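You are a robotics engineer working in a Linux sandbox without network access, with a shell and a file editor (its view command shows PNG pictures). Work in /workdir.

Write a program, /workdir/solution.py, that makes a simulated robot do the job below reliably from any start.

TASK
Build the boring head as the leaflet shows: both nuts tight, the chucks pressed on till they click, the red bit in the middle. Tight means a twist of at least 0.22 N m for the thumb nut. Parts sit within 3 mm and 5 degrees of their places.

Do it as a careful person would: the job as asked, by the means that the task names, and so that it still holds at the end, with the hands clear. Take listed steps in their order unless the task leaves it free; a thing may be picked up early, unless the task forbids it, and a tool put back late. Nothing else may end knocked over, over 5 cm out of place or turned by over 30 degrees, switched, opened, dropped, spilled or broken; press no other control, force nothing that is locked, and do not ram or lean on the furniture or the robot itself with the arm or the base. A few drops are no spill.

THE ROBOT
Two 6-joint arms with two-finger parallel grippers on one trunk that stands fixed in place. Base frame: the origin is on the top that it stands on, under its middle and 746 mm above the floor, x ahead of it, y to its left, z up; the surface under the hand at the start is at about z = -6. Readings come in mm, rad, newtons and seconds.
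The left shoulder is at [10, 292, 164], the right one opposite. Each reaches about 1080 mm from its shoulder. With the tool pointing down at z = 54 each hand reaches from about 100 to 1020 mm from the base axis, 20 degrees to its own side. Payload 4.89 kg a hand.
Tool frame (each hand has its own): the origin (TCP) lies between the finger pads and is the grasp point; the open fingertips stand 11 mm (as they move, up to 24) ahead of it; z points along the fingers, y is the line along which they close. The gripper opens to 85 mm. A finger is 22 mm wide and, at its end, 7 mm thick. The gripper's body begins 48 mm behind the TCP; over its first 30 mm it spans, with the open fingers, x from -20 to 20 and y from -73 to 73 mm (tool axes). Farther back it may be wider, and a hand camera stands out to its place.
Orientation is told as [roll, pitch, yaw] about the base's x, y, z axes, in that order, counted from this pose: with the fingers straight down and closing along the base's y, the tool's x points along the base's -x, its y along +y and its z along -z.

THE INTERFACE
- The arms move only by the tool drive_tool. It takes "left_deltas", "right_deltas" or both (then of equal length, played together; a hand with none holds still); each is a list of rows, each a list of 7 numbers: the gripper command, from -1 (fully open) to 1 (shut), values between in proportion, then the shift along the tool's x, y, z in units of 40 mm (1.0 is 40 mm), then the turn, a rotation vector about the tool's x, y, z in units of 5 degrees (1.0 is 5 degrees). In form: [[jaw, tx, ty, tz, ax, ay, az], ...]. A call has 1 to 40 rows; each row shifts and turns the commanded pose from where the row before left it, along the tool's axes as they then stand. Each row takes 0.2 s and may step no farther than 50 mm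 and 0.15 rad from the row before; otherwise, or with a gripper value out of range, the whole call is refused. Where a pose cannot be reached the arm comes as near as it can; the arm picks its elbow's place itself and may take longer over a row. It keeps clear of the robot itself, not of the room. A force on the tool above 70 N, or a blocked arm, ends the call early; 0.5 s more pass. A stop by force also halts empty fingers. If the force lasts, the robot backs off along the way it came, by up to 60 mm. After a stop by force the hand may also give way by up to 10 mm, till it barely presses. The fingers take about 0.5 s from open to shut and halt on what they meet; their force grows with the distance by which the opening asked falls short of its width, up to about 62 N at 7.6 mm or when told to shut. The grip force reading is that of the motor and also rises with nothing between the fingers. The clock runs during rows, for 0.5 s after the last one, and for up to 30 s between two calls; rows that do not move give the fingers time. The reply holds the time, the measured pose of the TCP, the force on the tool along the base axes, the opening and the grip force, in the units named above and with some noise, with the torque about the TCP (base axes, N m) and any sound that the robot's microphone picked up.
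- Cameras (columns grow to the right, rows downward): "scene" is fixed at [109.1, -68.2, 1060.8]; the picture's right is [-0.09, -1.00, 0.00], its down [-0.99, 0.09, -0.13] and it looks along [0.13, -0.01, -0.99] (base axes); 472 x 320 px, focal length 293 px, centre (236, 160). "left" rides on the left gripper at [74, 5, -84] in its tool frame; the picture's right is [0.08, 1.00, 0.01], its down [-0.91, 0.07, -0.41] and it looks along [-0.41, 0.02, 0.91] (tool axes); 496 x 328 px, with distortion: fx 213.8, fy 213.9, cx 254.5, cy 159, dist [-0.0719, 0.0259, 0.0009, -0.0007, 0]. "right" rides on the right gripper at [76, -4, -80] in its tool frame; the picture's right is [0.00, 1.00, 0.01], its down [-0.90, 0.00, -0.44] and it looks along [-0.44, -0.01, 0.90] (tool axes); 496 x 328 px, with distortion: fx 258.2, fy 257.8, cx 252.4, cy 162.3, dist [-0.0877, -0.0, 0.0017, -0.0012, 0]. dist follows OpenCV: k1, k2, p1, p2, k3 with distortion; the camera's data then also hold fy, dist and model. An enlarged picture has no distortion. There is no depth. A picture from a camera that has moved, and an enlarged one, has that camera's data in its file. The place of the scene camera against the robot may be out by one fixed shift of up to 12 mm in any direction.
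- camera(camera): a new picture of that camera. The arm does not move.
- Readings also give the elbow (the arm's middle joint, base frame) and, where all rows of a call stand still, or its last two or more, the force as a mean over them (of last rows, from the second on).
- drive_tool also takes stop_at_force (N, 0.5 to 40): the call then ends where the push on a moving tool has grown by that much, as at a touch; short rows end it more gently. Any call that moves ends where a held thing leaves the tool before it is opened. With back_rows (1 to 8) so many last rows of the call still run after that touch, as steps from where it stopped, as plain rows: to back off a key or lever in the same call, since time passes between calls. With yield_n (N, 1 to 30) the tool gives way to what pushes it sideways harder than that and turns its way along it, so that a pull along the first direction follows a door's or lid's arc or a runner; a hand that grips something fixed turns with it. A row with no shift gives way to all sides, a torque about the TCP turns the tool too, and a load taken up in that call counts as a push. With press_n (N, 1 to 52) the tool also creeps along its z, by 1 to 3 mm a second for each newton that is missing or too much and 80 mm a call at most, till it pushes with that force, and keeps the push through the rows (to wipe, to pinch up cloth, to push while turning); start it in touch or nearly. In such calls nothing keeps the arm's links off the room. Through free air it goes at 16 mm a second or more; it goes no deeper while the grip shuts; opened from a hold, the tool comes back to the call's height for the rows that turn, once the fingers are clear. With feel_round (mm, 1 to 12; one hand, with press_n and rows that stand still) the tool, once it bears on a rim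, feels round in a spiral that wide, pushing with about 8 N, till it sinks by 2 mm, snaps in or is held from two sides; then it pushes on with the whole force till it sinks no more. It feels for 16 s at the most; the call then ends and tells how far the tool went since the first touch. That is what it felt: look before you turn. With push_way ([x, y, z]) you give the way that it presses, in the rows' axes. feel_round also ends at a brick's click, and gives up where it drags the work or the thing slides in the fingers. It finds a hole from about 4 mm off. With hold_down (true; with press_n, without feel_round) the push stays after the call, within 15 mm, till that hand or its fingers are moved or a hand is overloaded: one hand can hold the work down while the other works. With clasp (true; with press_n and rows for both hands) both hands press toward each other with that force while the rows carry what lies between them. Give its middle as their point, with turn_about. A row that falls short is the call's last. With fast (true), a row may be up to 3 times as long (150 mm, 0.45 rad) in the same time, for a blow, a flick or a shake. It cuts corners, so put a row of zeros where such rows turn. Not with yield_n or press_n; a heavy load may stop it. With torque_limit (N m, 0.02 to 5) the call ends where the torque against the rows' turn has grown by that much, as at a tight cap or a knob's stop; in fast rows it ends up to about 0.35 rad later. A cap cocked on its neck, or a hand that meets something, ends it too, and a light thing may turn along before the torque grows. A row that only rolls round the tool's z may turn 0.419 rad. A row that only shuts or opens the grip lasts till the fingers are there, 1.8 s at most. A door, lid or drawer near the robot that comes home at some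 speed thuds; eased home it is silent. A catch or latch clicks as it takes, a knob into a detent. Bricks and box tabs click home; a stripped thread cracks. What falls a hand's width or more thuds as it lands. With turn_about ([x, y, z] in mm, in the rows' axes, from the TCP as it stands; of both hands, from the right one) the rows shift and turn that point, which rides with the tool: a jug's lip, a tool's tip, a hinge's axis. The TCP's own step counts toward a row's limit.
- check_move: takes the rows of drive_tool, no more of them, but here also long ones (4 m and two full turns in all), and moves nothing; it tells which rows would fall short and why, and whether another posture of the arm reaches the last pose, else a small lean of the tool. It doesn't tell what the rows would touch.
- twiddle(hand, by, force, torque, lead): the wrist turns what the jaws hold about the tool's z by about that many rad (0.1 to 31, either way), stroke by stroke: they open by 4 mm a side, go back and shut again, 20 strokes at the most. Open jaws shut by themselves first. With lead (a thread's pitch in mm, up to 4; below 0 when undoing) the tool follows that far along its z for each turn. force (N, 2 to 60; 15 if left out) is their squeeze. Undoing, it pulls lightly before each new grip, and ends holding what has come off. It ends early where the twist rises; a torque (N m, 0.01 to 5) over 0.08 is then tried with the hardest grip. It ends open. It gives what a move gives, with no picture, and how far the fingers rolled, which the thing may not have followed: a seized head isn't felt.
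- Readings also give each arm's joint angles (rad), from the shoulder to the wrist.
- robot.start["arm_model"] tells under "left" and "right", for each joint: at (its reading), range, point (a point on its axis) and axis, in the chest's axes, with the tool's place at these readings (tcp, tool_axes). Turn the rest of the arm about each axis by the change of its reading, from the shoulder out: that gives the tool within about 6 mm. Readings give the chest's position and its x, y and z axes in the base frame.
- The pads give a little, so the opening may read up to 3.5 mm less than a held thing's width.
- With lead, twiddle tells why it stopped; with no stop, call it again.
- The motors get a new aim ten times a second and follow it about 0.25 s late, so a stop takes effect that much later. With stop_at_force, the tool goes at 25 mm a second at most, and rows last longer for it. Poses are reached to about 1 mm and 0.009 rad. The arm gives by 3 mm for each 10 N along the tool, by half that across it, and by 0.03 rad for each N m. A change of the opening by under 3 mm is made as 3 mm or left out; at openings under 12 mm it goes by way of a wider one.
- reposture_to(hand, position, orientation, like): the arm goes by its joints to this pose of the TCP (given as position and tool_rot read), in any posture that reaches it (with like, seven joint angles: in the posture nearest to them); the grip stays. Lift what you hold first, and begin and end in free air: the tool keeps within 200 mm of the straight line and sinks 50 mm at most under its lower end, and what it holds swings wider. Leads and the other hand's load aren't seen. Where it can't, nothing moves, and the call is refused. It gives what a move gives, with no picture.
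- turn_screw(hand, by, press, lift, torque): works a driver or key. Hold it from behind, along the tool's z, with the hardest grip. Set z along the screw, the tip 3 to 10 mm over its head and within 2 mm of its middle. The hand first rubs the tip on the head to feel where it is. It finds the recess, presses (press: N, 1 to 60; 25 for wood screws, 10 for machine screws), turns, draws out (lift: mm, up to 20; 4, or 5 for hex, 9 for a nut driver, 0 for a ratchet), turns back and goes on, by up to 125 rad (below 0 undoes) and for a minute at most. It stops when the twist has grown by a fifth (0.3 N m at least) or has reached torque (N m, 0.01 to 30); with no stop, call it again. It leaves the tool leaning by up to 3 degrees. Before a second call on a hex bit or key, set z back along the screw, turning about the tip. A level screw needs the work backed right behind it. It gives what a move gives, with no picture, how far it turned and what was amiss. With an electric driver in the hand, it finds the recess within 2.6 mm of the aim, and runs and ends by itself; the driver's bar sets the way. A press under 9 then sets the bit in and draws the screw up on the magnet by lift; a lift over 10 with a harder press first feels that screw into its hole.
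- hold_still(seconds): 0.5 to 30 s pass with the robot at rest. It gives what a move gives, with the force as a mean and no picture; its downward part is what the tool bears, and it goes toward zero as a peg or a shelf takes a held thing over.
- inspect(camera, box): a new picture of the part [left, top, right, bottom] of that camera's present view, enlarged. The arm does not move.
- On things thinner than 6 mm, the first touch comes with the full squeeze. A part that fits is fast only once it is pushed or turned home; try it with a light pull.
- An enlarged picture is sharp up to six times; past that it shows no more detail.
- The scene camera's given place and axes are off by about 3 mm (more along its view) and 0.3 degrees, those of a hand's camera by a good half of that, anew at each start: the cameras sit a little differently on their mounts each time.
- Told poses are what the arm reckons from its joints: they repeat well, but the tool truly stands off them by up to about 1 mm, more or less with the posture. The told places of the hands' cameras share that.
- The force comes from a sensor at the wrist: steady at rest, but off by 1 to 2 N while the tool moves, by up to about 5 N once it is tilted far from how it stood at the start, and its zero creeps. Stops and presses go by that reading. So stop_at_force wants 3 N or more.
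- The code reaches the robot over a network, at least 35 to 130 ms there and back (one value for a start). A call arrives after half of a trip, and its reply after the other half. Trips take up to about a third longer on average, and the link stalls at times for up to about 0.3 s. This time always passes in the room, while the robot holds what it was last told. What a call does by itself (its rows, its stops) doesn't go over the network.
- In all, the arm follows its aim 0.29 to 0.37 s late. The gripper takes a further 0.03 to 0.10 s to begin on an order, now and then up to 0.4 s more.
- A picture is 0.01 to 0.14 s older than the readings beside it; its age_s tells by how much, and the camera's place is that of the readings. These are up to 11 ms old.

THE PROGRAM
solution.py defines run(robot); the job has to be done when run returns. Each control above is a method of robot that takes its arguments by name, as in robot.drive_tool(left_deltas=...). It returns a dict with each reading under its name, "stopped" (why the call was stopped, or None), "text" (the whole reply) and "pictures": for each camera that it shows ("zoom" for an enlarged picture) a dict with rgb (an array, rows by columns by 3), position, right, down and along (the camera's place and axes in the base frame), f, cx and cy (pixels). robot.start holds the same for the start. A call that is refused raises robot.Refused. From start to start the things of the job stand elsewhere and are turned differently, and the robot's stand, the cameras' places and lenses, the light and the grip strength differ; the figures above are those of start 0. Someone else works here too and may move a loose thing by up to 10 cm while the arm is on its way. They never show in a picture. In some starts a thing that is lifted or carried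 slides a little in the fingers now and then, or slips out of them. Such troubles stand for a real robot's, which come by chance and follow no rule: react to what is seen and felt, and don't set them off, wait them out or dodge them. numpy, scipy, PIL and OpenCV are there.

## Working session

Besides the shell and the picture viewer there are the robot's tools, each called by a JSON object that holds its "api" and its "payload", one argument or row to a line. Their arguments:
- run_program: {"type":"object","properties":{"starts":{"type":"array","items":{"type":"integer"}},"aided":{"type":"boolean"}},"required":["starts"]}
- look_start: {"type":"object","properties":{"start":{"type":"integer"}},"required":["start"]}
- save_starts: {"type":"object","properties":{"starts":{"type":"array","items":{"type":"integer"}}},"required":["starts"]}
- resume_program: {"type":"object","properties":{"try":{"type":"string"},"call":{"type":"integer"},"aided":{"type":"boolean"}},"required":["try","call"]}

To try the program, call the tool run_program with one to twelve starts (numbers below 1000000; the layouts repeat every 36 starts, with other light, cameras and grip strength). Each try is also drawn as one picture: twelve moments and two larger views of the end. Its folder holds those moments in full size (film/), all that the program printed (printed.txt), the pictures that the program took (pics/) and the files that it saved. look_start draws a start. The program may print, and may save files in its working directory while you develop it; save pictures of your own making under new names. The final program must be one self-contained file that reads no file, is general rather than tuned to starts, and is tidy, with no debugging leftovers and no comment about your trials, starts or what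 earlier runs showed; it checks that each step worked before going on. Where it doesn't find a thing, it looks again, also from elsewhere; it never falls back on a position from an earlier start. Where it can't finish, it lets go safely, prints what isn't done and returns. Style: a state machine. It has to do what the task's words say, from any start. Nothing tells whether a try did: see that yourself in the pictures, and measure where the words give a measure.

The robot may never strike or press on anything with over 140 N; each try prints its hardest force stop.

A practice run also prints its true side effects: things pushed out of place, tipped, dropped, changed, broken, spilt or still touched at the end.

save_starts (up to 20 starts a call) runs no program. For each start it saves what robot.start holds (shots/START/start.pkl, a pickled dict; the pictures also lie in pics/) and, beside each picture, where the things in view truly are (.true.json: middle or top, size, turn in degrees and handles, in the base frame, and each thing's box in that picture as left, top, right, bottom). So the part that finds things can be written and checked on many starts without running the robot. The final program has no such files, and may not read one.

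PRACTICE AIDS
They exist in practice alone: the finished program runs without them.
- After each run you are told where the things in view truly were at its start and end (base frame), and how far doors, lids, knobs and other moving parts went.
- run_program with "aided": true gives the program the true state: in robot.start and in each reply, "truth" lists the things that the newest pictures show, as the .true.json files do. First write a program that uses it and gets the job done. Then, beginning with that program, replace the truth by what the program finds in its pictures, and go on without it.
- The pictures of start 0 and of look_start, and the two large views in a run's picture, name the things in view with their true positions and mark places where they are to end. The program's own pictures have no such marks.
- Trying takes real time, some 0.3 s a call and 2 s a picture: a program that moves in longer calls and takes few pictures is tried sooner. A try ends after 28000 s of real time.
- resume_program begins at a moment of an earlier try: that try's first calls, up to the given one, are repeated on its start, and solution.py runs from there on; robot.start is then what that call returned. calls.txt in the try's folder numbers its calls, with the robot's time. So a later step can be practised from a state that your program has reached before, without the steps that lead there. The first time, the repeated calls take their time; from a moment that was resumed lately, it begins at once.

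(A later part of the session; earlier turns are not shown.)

```bash
cd /workdir && cat src/50_planning.py; cat tools/build.sh tools/sub.py tools/last.sh tools/runlog.py tools/env.py; ls
```

```text
# ---------------------------------------------------------------- planning

CRUISE_GAP, CRUISE_FLOOR, HOVER = 12.0, 72.0, 55.0
DETOURS = ((360, 140), (450, -200))
PARK_BEARINGS = np.array([-18, -7, 5, 17, 40, 65, 95, 125]) * DEG


class Plan(NamedTuple):
    """A grasp: where the tool goes, how wide it comes, and whether the part can go straight to its seat."""
    cost: float
    tool: Pose
    grip: Grip
    opening: float
    direct: bool


class Space:
    """The room in which an arm can move, with one part left out and the other hand at some pose."""

    def __init__(self, arm, scene, without=None, other_at=None):
        self.arm, self.scene, self.other_at = arm, scene, other_at
        self.bodies = scene.besides(without) + scene.fixtures + TRUNK + arm.other.bodies(other_at)
        self.middles, self.radii = np.array([b.middle for b in self.bodies]), np.array([b.radius for b in self.bodies])

    def gaps(self, tool, opening, load=None, leeway=0.0):
        """The free room at points all over the hand, the outer links and the load."""
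        q = self.arm.joints(tool, leeway)
        if q is None:
            return np.array([-99.0])
        points, needs = self.arm.hand_points(round(opening))
        if load:
            carried = load.part.at(load.hold).surface(8)
            points, needs = np.vstack([points, carried]), np.r_[needs, np.zeros(len(carried))]
        links = self.arm.links(q)
        points = tool.out(points)
        gaps = np.min([link_body(*link).distance(points) for link in links[:2]], axis=0)
        for start, end, radius in links[2:]:
            inset = 0.6 * radius * unit(end - start)
            points = np.vstack([points, np.linspace(start + inset, end - inset, 9)])
            needs, gaps = np.r_[needs, 9 * [radius]], np.r_[gaps, 9 * [999]]
        gaps = np.minimum(gaps, points[:, 2] - self.scene.table)
        apart = np.sqrt((points ** 2).sum(1) - 2 * self.middles @ points.T + (self.middles ** 2).sum(1)[:, None] + 1e-6)
        for k in np.flatnonzero((apart - needs).min(1) < self.radii + 20):
            gaps = np.minimum(gaps, self.bodies[k].distance(points, needs + 20))
        return gaps - needs

    def crowding(self, tool, opening, least):
        """A cost for how near things come to the hand; infinite where they come nearer than the least."""
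        gaps = self.gaps(tool, opening)
        return np.sqrt(np.sum(ramp(gaps, 7, 0) ** 2)) / 2 if gaps.min() > least else np.inf

    def effort(self, tool, q=None):
        """A cost for the joints' way to a pose."""
        goal = self.arm.joints(tool)
        return np.inf if goal is None else 0.4 * np.abs(goal - (self.arm.q if q is None else q)).max()

    def swings(self, stops, height):
        """Poses from stop to stop at one height, with all joints turning evenly."""
        joints = [self.arm.joints(Pose([*stop.p[:2], height], stop.R), 0.15) for stop in stops]
        if any(q is None for q in joints):
            return []
        poses = [self.arm.tool_at(q) for a, b in zip(joints, joints[1:]) for q in np.linspace(a, b, int(np.abs(b - a).max() / 0.125) + 2)]
        return [Pose([*pose.p[:2], height], pose.R) for pose in poses]

    def route(self, goal, opening):
        """A clear way to the goal, as low as may be: up, across and down. None if there is none."""
        arm, start = self.arm, self.arm.pose
        vias = [[]] + [[Pose([x, y * arm.side, 0], tool_axes(0))] for x, y in DETOURS]

        def room(tool):
            return self.gaps(tool, opening, arm.load, 0.15).min()

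        ends = [(end.p[:2], room(end)) for end in (start, goal)]
        low, high = sorted((start.p[2], goal.p[2]))
        heights = [*(high + np.array([0, 35, 70, 120, 190, 280])), *np.arange(low, high, 45)[::-1]]
        for via, height in product(vias, heights):
            corners = [start] + self.swings([start, *via, goal], height) + [goal]
            poses = [pose for a, b in zip(corners, corners[1:]) if norm(a.p - b.p) + 100 * norm(a.R - b.R) > 0.1
                     for pose in a.steps_to(b, ROW_SHIFT, ROW_TWIST)] or [goal]
            if len(corners) > 2 and all(room(pose) > min(CRUISE_GAP, *(gap + 0.1 * norm(pose.p[:2] - xy) - 3 for xy, gap in ends))
                                        for pose in poses):
                return poses
        return None

    def reach(self, goal, opening, onward=()):
        """Takes the hand to the goal, if there is a way and the arm can go on to the onward poses."""
        poses = self.route(goal, opening)
        if not poses or not self.arm.can_follow(poses + list(onward)):
            return False
        self.arm.follow(poses, None if self.arm.load else opening)
        return True

    def parking(self, clear_of=None):
        """A pose off to the side, if asked turned so that the shoulder leaves the room over a point free."""
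        def room(pose):
            column = clear_of + np.outer(np.arange(0, 400, 40), Z)
            return min(170, *(body.distance(column, 200).min() for body in arm.bodies(pose)[1:]))

        arm, wall = self.arm, self.scene.fixtures[0]
        poses = [Pose(arm.shoulder + turn(Z, a) @ [335, 0, 240], tool_axes(a)) for a in arm.side * PARK_BEARINGS]
        poses[1:] = takewhile(lambda pose: all(wall.distance(b.surface(40)).min() > 25 for b in arm.bodies(pose)), poses[1:])
        usual = poses[:4][-1]
        return usual if clear_of is None else max([usual] + poses, key=room)

    def vantage(self, point, distance, yaw, pitch, slant):
        """The tool's pose from which the camera sees the point at a slant from the fingers' direction."""
        axes = tool_axes(yaw, pitch)
        return Pose(point - axes @ (self.arm.lens.p + distance * turn(Y, -slant) @ Z), axes)

    def face(self, point, distance, away_from=None):
        """Brings the camera to where it sees the point, if asked from another side than a given eye."""
        options = []
        for yaw, (pitch, slant, cost), farther in product(range(0, 360, 30), ((18, 14, 0), (0, 22, 1), (-22, 22, 2)), (0, 1, 2)):
            tool = self.vantage(point, distance + 80 * farther, yaw * DEG, pitch * DEG, slant * DEG)
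            if away_from is None or angle_between(tool.out(self.arm.lens.p) - point, away_from - point) > 20 * DEG:
                options.append((cost + 1.5 * farther + self.effort(tool), tool))
        tools = (tool for _, tool in sorted(options, key=lambda option: option[0])
                 if self.gaps(tool, WIDE_OPEN).min() > CRUISE_GAP and self.in_sight(point, tool))
        return any(self.reach(tool, WIDE_OPEN) for tool in islice(tools, 20))

    def in_sight(self, point, tool):
        own = [link_body(*link) for link in self.arm.links(self.arm.joints(tool))[:2]]
        points, eye = point + circle(18, 10), tool.out(self.arm.lens.p)
        return not any(body.hides(points, eye).any() for body in own + TRUNK + self.arm.other.bodies())

    def grasps(self, part, grip):
        """The tool's poses for a grip on a part as it lies."""
        spins = np.arange(2) * np.pi if part.kind.large else heading(Z @ part.pose.R) + np.arange(0, 360, 15) * DEG
        for spin, lean, aside in product(spins, {grip.lean, -grip.lean}, {grip.aside, -grip.aside}):
            axes = tool_axes(spin, lean * DEG) @ turn(Z, grip.roll * DEG)
            back = [aside, 0, fingertip(grip.width * part.scale) - grip.beyond * part.scale]
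            tool = part.pose * Pose(grip.height * part.scale * Z - axes @ back, axes)
            if angle_between(tool.z, -Z) < 50 * DEG:
                yield tool

    def seatings(self, load, poses, q=None):
        """Costs and poses of the tool for the load at one of the poses, the best first."""
        tools = [load.tool_for(pose) for pose in poses]
        options = [(self.effort(t, q) + self.crowding(t.shifted(2.5 * Z), load.width + 8, 0), t) for t in tools]
        return sorted((option for option in options if option[0] < np.inf), key=lambda option: option[0])

    def free_spots(self, near):
        """Places on the table with room all around, those near a point first."""
        spots = Chart.GRID[::7, ::7][cv2.erode(self.scene.top.astype(np.uint8), np.ones((41, 41)))[::7, ::7] > 0]
        spots = spots + self.scene.table * Z
        room = np.min([body.distance(spots + 10 * Z, 200) - (70 if body in TRUNK or body.radius > 200 else 0)
                       for body in self.bodies], axis=0)
        costs = norm(spots - near, axis=1) / 8 - np.minimum(room, 65) + 999 * (norm(spots - self.arm.shoulder, axis=1) < 340)
        for _ in range(4):
            spot = spots[costs.argmin()]
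            costs[norm(spots - spot, axis=1) < 60] = np.inf
            yield spot

    def set_downs(self, load, tool, spots):
        """The ways to lay the load on one of the spots, the handiest rest first: its number and the tool's pose."""
        for (number, tilt), spot in product(enumerate(load.part.kind.rests), spots):
            axes = turn(Y, tilt) @ turn(Z, -heading(Z @ load.hold.R))
            if angle_between(load.tool_for(Pose(R=axes)).z, -Z) > 52 * DEG or not stable(load.part.kind, tilt):
                continue
            poses = [load.part.at(Pose(R=turn(Z, yaw) @ axes)).resting(spot).pose for yaw in np.arange(0, 360, 30) * DEG]
            for _, goal in self.seatings(load, poses, self.arm.joints(tool, 0.15))[:3]:
                yield number, goal

    def plans(self, part, seat_poses):
        """Grasps of a part with which it can go to its seat, or else be laid down handier; the best first."""
        kind, plans, around = part.kind, [], Space(self.arm, self.scene, part, self.other_at)
        spots = list(around.free_spots(part.middle))
        for grip in GRIPS[kind]:
            if sum(plan.cost < grip.cost + 2 for plan in plans) > 4:
                break
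            width, found = grip.width * part.scale, []
            for tool in self.grasps(part, grip):
                if around.gaps(tool, width).min() > 0.2:
                    cost, opening = min((self.crowding(tool, width + play, 0.3) + 14 / play, width + play) for play in (14, 8, 4.5))
                    if cost < np.inf and all(self.gaps(tool.shifted(h * Z), opening).min() > 0.3 for h in (8, 20, 35, HOVER)):
                        found.append(Plan(grip.cost + cost + self.effort(tool) + 8 * abs(tool.R[2, 1]), tool, grip, opening, False))
            outlooks = {}
            for plan in sorted(found, key=lambda plan: plan.cost):
                load = Load(part, plan.tool.inv() * part.pose, width)
                key = tuple(np.round(load.hold.z, 1))
                if key not in outlooks:
                    outlooks[key] = around.outlook(load, plan.tool, seat_poses, spots)
                plans.append(plan._replace(cost=plan.cost + outlooks[key], direct=outlooks[key] == 0))
        return sorted((plan for plan in plans if plan.cost < np.inf), key=lambda plan: plan.cost)

    def outlook(self, load, tool, seat_poses, spots):
        """The cost of what follows a grasp: none if it leads straight to the seat."""
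        most_lean = (32 if stable(load.part.kind, 0) else 50) * DEG
        if angle_between(load.hold.z, -Z) < most_lean and self.seatings(load, seat_poses):
            return 0
        return 10 + 15 * next(self.set_downs(load, tool, spots), [np.inf])[0]


def stable(kind, tilt):
    """Whether a part stays at that tilt on the bare table."""
    return tilt > 0 if kind in BITS else tilt == 0 or kind not in (WASHER, BEARING)


cd /workdir; if [ "$1" = final ]; then cat src/[0-8]*.py > solution.py; else cat src/*.py > solution.py; fi; python3 -c "import solution" && wc -l solution.py
def sub(f,*pairs):
    f='/workdir/src/'+f;s=open(f).read()
    for a,b in zip(pairs[::2],pairs[1::2]):
        if isinstance(a,tuple):
            i=s.index(a[0]);j=s.index(a[1],i+1) if a[1] else len(s);s=s[:i]+b+s[j:]
        else:
            assert s.count(a)==1,(s.count(a),a);s=s.replace(a,b)
    open(f,'w').write(s)
cd /workdir; n=$(ls runs | tail -1 | cut -d_ -f1); for d in runs/${n}_*; do echo "== $d"; grep . $d/printed.txt | tail -n ${1:-200} | sed "s/stopped in row.*TOUCH.*/TOUCH/; s/  */ /g; s/; the commanded pose is now the measured one//" | cut -c1-${2:-330}; done
exec(open('/workdir/tools/env.py').read())
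import re
class Run:
    class Refused(Exception): pass
    def __init__(s,d):
        s.d=d=glob.glob(f'/workdir/runs/{d}')[0];s.log=pickle.load(open(d+'/log.pkl','rb'));s.start=s.log[0][2];s.txt=open(d+'/printed.txt').read()
        s.arms={'left':Arm(s,'left',1),'right':Arm(s,'right',-1)};l,r=s.arms.values();l.other,r.other=r,l
        m=re.findall(r'mount \[(.*?)\] offset \[(.*?)\] s (\S+) \[(.*?)\]',s.txt);f=lambda t:np.array(t.split(),float)
        for a,e in zip((l,r),m): a.mount=f(e[0])/[1,1,1,1e3,1e3,1e3];a.offset=f(e[1]);s.scale=float(e[2]);s.hp=f(e[3]);s.table=s.hp[2]
    def reply(s,i):
        r=dict(s.log[i][2]);r['pictures']={n:dict(p,rgb=cv2.imdecode(p['rgb'],1)) for n,p in r['pictures'].items()};return r
    def camera(s,camera): return s.reply(1 if camera=='left' else 2)
    def inspect(s,**k): return s.reply(s.i)
    def view(s,i):
        while s.log[i][0]!='inspect': i-=1
        s.i=i
        for a in s.arms.values(): a.note(next(e[2] for e in s.log[i::-1] if a.name+'_position' in e[2]))
        a=s.arms[s.log[i][1]['camera']];v=a.picture([0]*4);v.tool=a.pose;v.i=i;return v
    def views(s,a,b): return [s.view(i) for i in range(a,b+1) if s.log[i][0]=='inspect']
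    def truth(s,i):
        t=s.log[i][2].get('truth',[]);t=t['things'] if isinstance(t,dict) else t
        return [true_thing(x,s.scale) for x in t if x['name'] in NAMES]
    def near(s,v,kind=None):
        return min((t for t in s.truth(v.i) if kind in(None,t.kind)),key=lambda t:norm(v.project(t.middle)-v.size/2))
import sys,glob,pickle,time,json
sys.path.insert(0,'/workdir/tools')
from mont import mont
for f in sorted(glob.glob('/workdir/src/[0-8]*.py')): exec(compile(open(f).read(),f,'exec'))
np.set_printoptions(precision=2,suppress=True,linewidth=200)
cv2.setNumThreads(1)
NAMES={'ball bearing':BEARING,'geared spindle':SPINDLE,'thumb nut':NUT,'quick chuck':CHUCK,'gear cover':COVER,'thick washer':WASHER,'red dowel bit':RED_BIT,'black dowel bit':BLACK_BIT}
def draw(v,things,others=(),k=2,block=False):
    im=cv2.resize((v.rgb-10).astype(np.uint8)[:,:,::-1],None,fx=k,fy=k,interpolation=cv2.INTER_CUBIC)
    if block:
        g=np.stack(np.meshgrid(np.arange(4,v.size[0]-4,6),np.arange(4,v.size[1]-4,6)),-1).reshape(-1,2);c=v.camera;d=np.c_[(g-v.centre)/v.f,np.ones(len(g))]@c.R.T;P=c.p+d*(-c.p[2]/d[:,2:])
        for a in g[~v.shows(P)]: cv2.circle(im,tuple((a*k).astype(int)),1,(255,0,255),-1)
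    for t in things:
        for a in v.project(v.outline(t,[o for o in others if o is not t])[0]):cv2.circle(im,tuple(np.round((a*k+(k-1)/2)*16).astype(int)),10,(0,255,0),-1,cv2.LINE_AA,4)
    return im
class FA:
    def __init__(s): s.mount=np.zeros(6);s.offset=np.zeros(3)
def views_from(log,names=None):
    arms={'left':FA(),'right':FA()};vs=[]
    for e in log:
        if names and e['name'] not in names: continue
        p=dict(e['pic'])
        if p['rgb'].ndim<3:p['rgb']=cv2.imdecode(p['rgb'],1)
        a=arms[e['hand']];a.pose=Pose(e['p'],e['R']);sd=1 if e['hand']=='left' else -1;L=Linkage(sd);O=Linkage(-sd)
        b=TRUNK+[Body(a.pose,finger_solids(e['open']))]+[link_body(*l) for l in L.links(np.delete(e['q'],2))[:2]+O.links(O.joints(Pose([380,-sd*520,400],tool_axes(0))))[:2]]
        vs.append(View(p,a,b))
    return vs,arms
def true_thing(t,s):
    R=attitude(t['yaw']*DEG,t['tilt']*DEG);return Thing(NAMES[t['name']],Pose(np.array(t['centre'])-R[:,2]*t['size'][2]/2,R),s)
exp
out
pics
runs
shots
solution.py
src
start0
tools
```

{"api": "run_program", "payload": {
  "starts": [0,2,3,6,10,11],
  "aided": true
}}

```text
start 0: the program ran to its end; ended at 1512 s after 734 calls; force stops 0; side effects: none; picture: runs/015_start0/film.png
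truly, at the start (base frame, mm): ball bearing middle [461.0, 129.0, -1.0], turned -87.0 degrees; geared spindle middle [256.0, 110.0, 24.0], turned 139.0 degrees; ball bearing middle [353.0, -212.0, -1.0], turned 156.0 degrees; geared spindle middle [388.0, -1.0, 24.0], turned -2.0 degrees; ball bearing middle [383.0, 301.0, -1.0], turned -122.0 degrees; geared spindle middle [437.0, -196.0, 24.0], turned 36.0 degrees; gear cover middle [490.0, -6.0, 8.0], turned 77.0 degrees; quick chuck middle [143.0, -160.0, 3.0], turned -123.0 degrees; quick chuck middle [180.0, -86.0, 3.0], turned -108.0 degrees; quick chuck middle [359.0, -312.0, 3.0], turned -71.0 degrees; thumb nut middle [190.0, 21.0, 1.0], turned -137.0 degrees; thumb nut middle [217.0, -252.0, 1.0], turned -1.0 degrees; head leaflet middle [625.0, -177.0, 137.0], turned -99.0 degrees
truly, at the end (base frame, mm): ball bearing middle [283.0, -95.0, 22.0], turned -144.0 degrees; geared spindle middle [289.0, -58.0, 47.0], turned 136.0 degrees; geared spindle middle [276.0, -133.0, 47.0], turned -22.0 degrees; ball bearing middle [289.0, -58.0, 22.0], turned -133.0 degrees; geared spindle middle [283.0, -95.0, 47.0], turned 79.0 degrees; black dowel bit middle [280.0, -379.0, 31.0], turned -100.0 degrees; red dowel bit middle [274.0, -417.0, 31.0], turned -100.0 degrees; black dowel bit middle [267.0, -454.0, 31.0], turned -100.0 degrees; gear cover middle [282.0, -95.0, 36.0], turned 79.0 degrees; quick chuck middle [143.0, -160.0, 3.0], turned -123.0 degrees; quick chuck middle [167.0, -78.0, 2.0], turned -36.0 degrees; quick chuck middle [359.0, -312.0, 3.0], turned -71.0 degrees; thumb nut middle [267.0, -178.0, 62.0], turned 115.0 degrees; thumb nut middle [297.0, -13.0, 62.0], turned -53.0 degrees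; head leaflet middle [625.0, -177.0, 137.0], turned -99.0 degrees

start 2: the program ran to its end; ended at 758 s after 447 calls; force stops 0; side effects: none; picture: runs/015_start2/film.png
truly, at the start (base frame, mm): ball bearing middle [225.0, 50.0, -2.0], turned 20.0 degrees; geared spindle middle [492.0, 395.0, 22.0], turned 82.0 degrees; ball bearing middle [416.0, -88.0, -2.0], turned -43.0 degrees; geared spindle middle [110.0, 131.0, 22.0], turned 152.0 degrees; ball bearing middle [417.0, 413.0, -2.0], turned 137.0 degrees; geared spindle middle [125.0, 201.0, 22.0], turned -87.0 degrees; black dowel bit middle [317.0, -267.0, 29.0], turned -99.0 degrees; red dowel bit middle [305.0, -341.0, 29.0], turned -99.0 degrees; black dowel bit middle [311.0, -304.0, 29.0], turned -99.0 degrees; gear cover middle [523.0, 152.0, 7.0], turned 59.0 degrees; thick washer middle [332.0, -178.0, 20.0], turned -99.0 degrees; thick washer middle [325.0, -220.0, 20.0], turned -99.0 degrees; quick chuck middle [230.0, 196.0, 2.0], turned 167.0 degrees; quick chuck middle [398.0, 47.0, 2.0], turned -6.0 degrees; quick chuck middle [490.0, -152.0, 2.0], turned -67.0 degrees; thumb nut middle [245.0, 273.0, 0.0], turned -67.0 degrees
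truly, at the end (base frame, mm): geared spindle middle [313.0, 16.0, 45.0], turned 103.0 degrees; ball bearing middle [177.0, 87.0, 18.0], turned 22.0 degrees; geared spindle middle [307.0, -21.0, 46.0], turned 135.0 degrees; ball bearing middle [319.0, 54.0, 21.0], turned 127.0 degrees; geared spindle middle [180.0, 64.0, 8.0], turned 36.0 degrees; black dowel bit middle [317.0, -267.0, 29.0], turned -99.0 degrees; gear cover middle [523.0, 152.0, 7.0], turned 59.0 degrees; thick washer middle [332.0, -178.0, 20.0], turned -99.0 degrees; thick washer middle [325.0, -220.0, 20.0], turned -99.0 degrees; quick chuck middle [230.0, 196.0, 2.0], turned 167.0 degrees; quick chuck middle [398.0, 47.0, 2.0], turned -6.0 degrees; quick chuck middle [490.0, -152.0, 2.0], turned -67.0 degrees; thumb nut middle [245.0, 273.0, 0.0], turned -67.0 degrees; thumb nut middle [399.0, -23.0, 0.0], turned -154.0 degrees; head leaflet middle [674.0, -67.0, 116.0], turned -102.0 degrees

start 3: the program ran to its end; ended at 1485 s after 813 calls; force stops 2, the hardest at 70 N; side effects: none; picture: runs/015_start3/film.png
truly, at the start (base frame, mm): ball bearing middle [119.0, -40.0, 1.0], turned 82.0 degrees; geared spindle middle [119.0, 140.0, 25.0], turned -59.0 degrees; ball bearing middle [495.0, 78.0, 1.0], turned -82.0 degrees; geared spindle middle [511.0, 203.0, 25.0], turned -1.0 degrees; ball bearing middle [192.0, 102.0, 1.0], turned 140.0 degrees; geared spindle middle [200.0, 162.0, 25.0], turned -16.0 degrees; black dowel bit middle [336.0, -352.0, 33.0], turned -95.0 degrees; red dowel bit middle [340.0, -314.0, 33.0], turned -95.0 degrees; black dowel bit middle [343.0, -276.0, 33.0], turned -95.0 degrees; gear cover middle [443.0, -168.0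, 10.0], turned -116.0 degrees; thick washer middle [353.0, -190.0, 23.0], turned -97.0 degrees; thick washer middle [348.0, -229.0, 23.0], turned -95.0 degrees; quick chuck middle [208.0, -157.0, 5.0], turned 143.0 degrees; quick chuck middle [273.0, -139.0, 5.0], turned 131.0 degrees; quick chuck middle [379.0, -508.0, 5.0], turned 167.0 degrees; thumb nut middle [121.0, 57.0, 3.0], turned 129.0 degrees
truly, at the end (base frame, mm): geared spindle middle [320.0, 6.0, 49.0], turned -28.0 degrees; ball bearing middle [316.0, -32.0, 24.0], turned -87.0 degrees; geared spindle middle [323.0, 44.0, 49.0], turned -17.0 degrees; black dowel bit middle [336.0, -352.0, 33.0], turned -95.0 degrees; red dowel bit middle [340.0, -314.0, 33.0], turned -95.0 degrees; black dowel bit middle [343.0, -276.0, 33.0], turned -95.0 degrees; gear cover middle [320.0, 7.0, 38.0], turned -95.0 degrees; thick washer middle [312.0, -77.0, 54.0], turned -100.0 degrees; thick washer middle [327.0, 90.0, 54.0], turned -100.0 degrees; quick chuck middle [181.0, -12.0, 4.0], turned 126.0 degrees; quick chuck middle [316.0, -31.0, 80.0], turned -59.0 degrees; quick chuck middle [379.0, -508.0, 5.0], turned 167.0 degrees; thumb nut middle [327.0, 90.0, 64.0], turned -57.0 degrees; thumb nut middle [312.0, -77.0, 64.0], turned -69.0 degrees

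start 6: the program ran to its end; ended at 1507 s after 928 calls; force stops 0; side effects: none; picture: runs/015_start6/film.png
truly, at the start (base frame, mm): ball bearing middle [189.0, 147.0, 5.0], turned 13.0 degrees; geared spindle middle [204.0, 270.0, 30.0], turned -144.0 degrees; ball bearing middle [89.0, -36.0, 5.0], turned -71.0 degrees; geared spindle middle [421.0, 209.0, 30.0], turned 154.0 degrees; geared spindle middle [34.0, 184.0, 30.0], turned 101.0 degrees; gear cover middle [386.0, 13.0, 14.0], turned -94.0 degrees; quick chuck middle [442.0, 317.0, 9.0], turned -110.0 degrees; quick chuck middle [31.0, 119.0, 9.0], turned 117.0 degrees; quick chuck middle [155.0, -233.0, 9.0], turned 2.0 degrees; thumb nut middle [149.0, 77.0, 7.0], turned -171.0 degrees; thumb nut middle [230.0, -126.0, 7.0], turned -34.0 degrees; head leaflet middle [577.0, -125.0, 124.0], turned -99.0 degrees
truly, at the end (base frame, mm): black dowel bit middle [246.0, -1.0, 124.0], turned -26.0 degrees; red dowel bit middle [264.0, -324.0, 38.0], turned -96.0 degrees; black dowel bit middle [268.0, -285.0, 38.0], turned -96.0 degrees; gear cover middle [249.0, 37.0, 43.0], turned -96.0 degrees; quick chuck middle [254.0, 75.0, 87.0], turned 39.0 degrees; quick chuck middle [246.0, -2.0, 87.0], turned -94.0 degrees; quick chuck middle [250.0, 38.0, 87.0], turned -177.0 degrees; thumb nut middle [241.0, -49.0, 70.0], turned 19.0 degrees; thumb nut middle [258.0, 122.0, 70.0], turned -108.0 degrees

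start 10: the program ran to its end; ended at 1674 s after 858 calls; force stops 0; side effects: none; picture: runs/015_start10/film.png
truly, at the start (base frame, mm): ball bearing middle [334.0, 224.0, 1.0], turned 24.0 degrees; geared spindle middle [387.0, 375.0, 27.0], turned -95.0 degrees; ball bearing middle [242.0, -195.0, 1.0], turned -50.0 degrees; geared spindle middle [187.0, 298.0, 27.0], turned 20.0 degrees; ball bearing middle [186.0, 204.0, 1.0], turned 78.0 degrees; geared spindle middle [124.0, 71.0, 27.0], turned 87.0 degrees; black dowel bit middle [367.0, -238.0, 35.0], turned -77.0 degrees; red dowel bit middle [376.0, -278.0, 35.0], turned -77.0 degrees; black dowel bit middle [386.0, -318.0, 35.0], turned -77.0 degrees; gear cover middle [380.0, -5.0, 10.0], turned -96.0 degrees; thick washer middle [345.0, -142.0, 25.0], turned -77.0 degrees; thick washer middle [356.0, -188.0, 25.0], turned -77.0 degrees; quick chuck middle [468.0, 3.0, 5.0], turned -30.0 degrees; quick chuck middle [76.0, 37.0, 5.0], turned -88.0 degrees; quick chuck middle [452.0, -139.0, 5.0], turned -44.0 degrees; thumb nut middle [134.0, 190.0, 3.0], turned -150.0 degrees
truly, at the end (base frame, mm): ball bearing middle [246.0, 64.0, 26.0], turned -46.0 degrees; geared spindle middle [247.0, 65.0, 54.0], turned -158.0 degrees; geared spindle middle [256.0, 24.0, 53.0], turned -7.0 degrees; geared spindle middle [265.0, -15.0, 54.0], turned 114.0 degrees; black dowel bit middle [367.0, -238.0, 35.0], turned -77.0 degrees; red dowel bit middle [376.0, -278.0, 35.0], turned -77.0 degrees; black dowel bit middle [386.0, -318.0, 35.0], turned -77.0 degrees; gear cover middle [256.0, 25.0, 41.0], turned -77.0 degrees; quick chuck middle [468.0, 3.0, 5.0], turned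 -30.0 degrees; quick chuck middle [380.0, 59.0, 4.0], turned -89.0 degrees; quick chuck middle [452.0, -139.0, 5.0], turned -44.0 degrees; thumb nut middle [276.0, -64.0, 69.0], turned 101.0 degrees; thumb nut middle [235.0, 113.0, 69.0], turned 12.0 degrees

start 11: the program ran to its end; ended at 1428 s after 735 calls; force stops 0; side effects: none; picture: runs/015_start11/film.png
truly, at the start (base frame, mm): ball bearing middle [103.0, 211.0, 4.0], turned 94.0 degrees; geared spindle middle [281.0, 311.0, 29.0], turned 177.0 degrees; ball bearing middle [198.0, -100.0, 4.0], turned 124.0 degrees; geared spindle middle [205.0, 181.0, 29.0], turned -135.0 degrees; ball bearing middle [591.0, 272.0, 4.0], turned 81.0 degrees; geared spindle middle [475.0, 311.0, 29.0], turned -78.0 degrees; gear cover middle [414.0, 18.0, 13.0], turned -75.0 degrees; thick washer middle [305.0, -201.0, 26.0], turned -97.0 degrees; thick washer middle [300.0, -244.0, 26.0], turned -97.0 degrees; quick chuck middle [418.0, -145.0, 8.0], turned -1.0 degrees; quick chuck middle [388.0, -231.0, 8.0], turned -128.0 degrees; thumb nut middle [450.0, 127.0, 6.0], turned -171.0 degrees; thumb nut middle [281.0, 382.0, 6.0], turned -5.0 degrees; head leaflet middle [604.0, -81.0, 137.0], turned -93.0 degrees
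truly, at the end (base frame, mm): geared spindle middle [274.0, -45.0, 52.0], turned -176.0 degrees; ball bearing middle [283.0, 30.0, 27.0], turned 74.0 degrees; black dowel bit middle [294.0, -291.0, 36.0], turned -97.0 degrees; red dowel bit middle [289.0, -329.0, 36.0], turned -97.0 degrees; black dowel bit middle [284.0, -367.0, 36.0], turned -97.0 degrees; gear cover middle [278.0, -7.0, 41.0], turned -97.0 degrees; quick chuck middle [378.0, -129.0, 7.0], turned 84.0 degrees; quick chuck middle [388.0, -231.0, 8.0], turned -128.0 degrees; thumb nut middle [268.0, -91.0, 67.0], turned -56.0 degrees; thumb nut middle [289.0, 76.0, 67.0], turned 107.0 degrees
```

```bash
cd /workdir; for d in runs/015_*; do echo "== $d"; grep -E "^[A-Z_]+: |END|Error|SLID|Not done" $d/printed.txt | cut -c1-200; done
```

```text
== runs/015_start0
PICK: the right hand has no way to take the washer
PICK: the right hand has no way to take the washer
Not done: the chuck at -38 mm along the housing.
Not done: the chuck at +0 mm along the housing.
Not done: the chuck at +38 mm along the housing.
Not done: the black bit at -38 mm along the housing.
Not done: the red bit at +0 mm along the housing.
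Not done: the black bit at +38 mm along the housing.
END sim 1512s real 1454s cpu 185s
== runs/015_start10
PICK: the fingers shut to 0.0 mm, which is not the bearing's width
FASTEN: the spindle stays 3.2 mm proud
FASTEN: the spindle stays 3.2 mm proud
EXAMINE: the right hand did not get where it was sent (stopped in row 3 (left hand): the arm was blocked (arm near the other arm); the commanded pose is now the measured one)
Not done: the chuck at -41 mm along the housing.
Not done: the chuck at +0 mm along the housing.
Not done: the chuck at +41 mm along the housing.
Not done: the black bit at -41 mm along the housing.
Not done: the red bit at +0 mm along the housing.
Not done: the black bit at +41 mm along the housing.
END sim 1674s real 1604s cpu 199s
== runs/015_start11
   SLID
Not done: the chuck at -38 mm along the housing.
Not done: the chuck at +0 mm along the housing.
Not done: the chuck at +38 mm along the housing.
Not done: the black bit at -38 mm along the housing.
Not done: the red bit at +0 mm along the housing.
Not done: the black bit at +38 mm along the housing.
END sim 1428s real 1384s cpu 189s
== runs/015_start2
FASTEN: the spindle stays 2.7 mm proud
FASTEN: the spindle stays 1.8 mm proud
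INSERT: the spindle stands 26.3 mm over its seat
   SLID
   SLID
INSERT: the spindle stands 17.4 mm over its seat
INSERT: the spindle stands 29.2 mm over its seat
   SLID
PICK: the left hand has no way to take the spindle
PICK: the right hand has no way to take the spindle
PICK: the right hand has no way to take the spindle
    if s.t > 2300 or len(s.log) > 1500 or 'JOB' in globals() and len(JOB.troubles) > 7: raise SystemError('dev limit')
SystemError: dev limit
END sim 758s real 805s cpu 83s
== runs/015_start3
   SLID
Not done: the chuck at +0 mm along the housing.
Not done: the chuck at +38 mm along the housing.
Not done: the black bit at -38 mm along the housing.
Not done: the red bit at +0 mm along the housing.
Not done: the black bit at +38 mm along the housing.
END sim 1485s real 1528s cpu 199s
== runs/015_start6
   SLID
PICK: the fingers shut to 0.0 mm, which is not the bearing's width
   SLID
   SLID
   SLID
   SLID
Not done: the red bit at +0 mm along the housing.
Not done: the black bit at +39 mm along the housing.
END sim 1506s real 1582s cpu 231s
```

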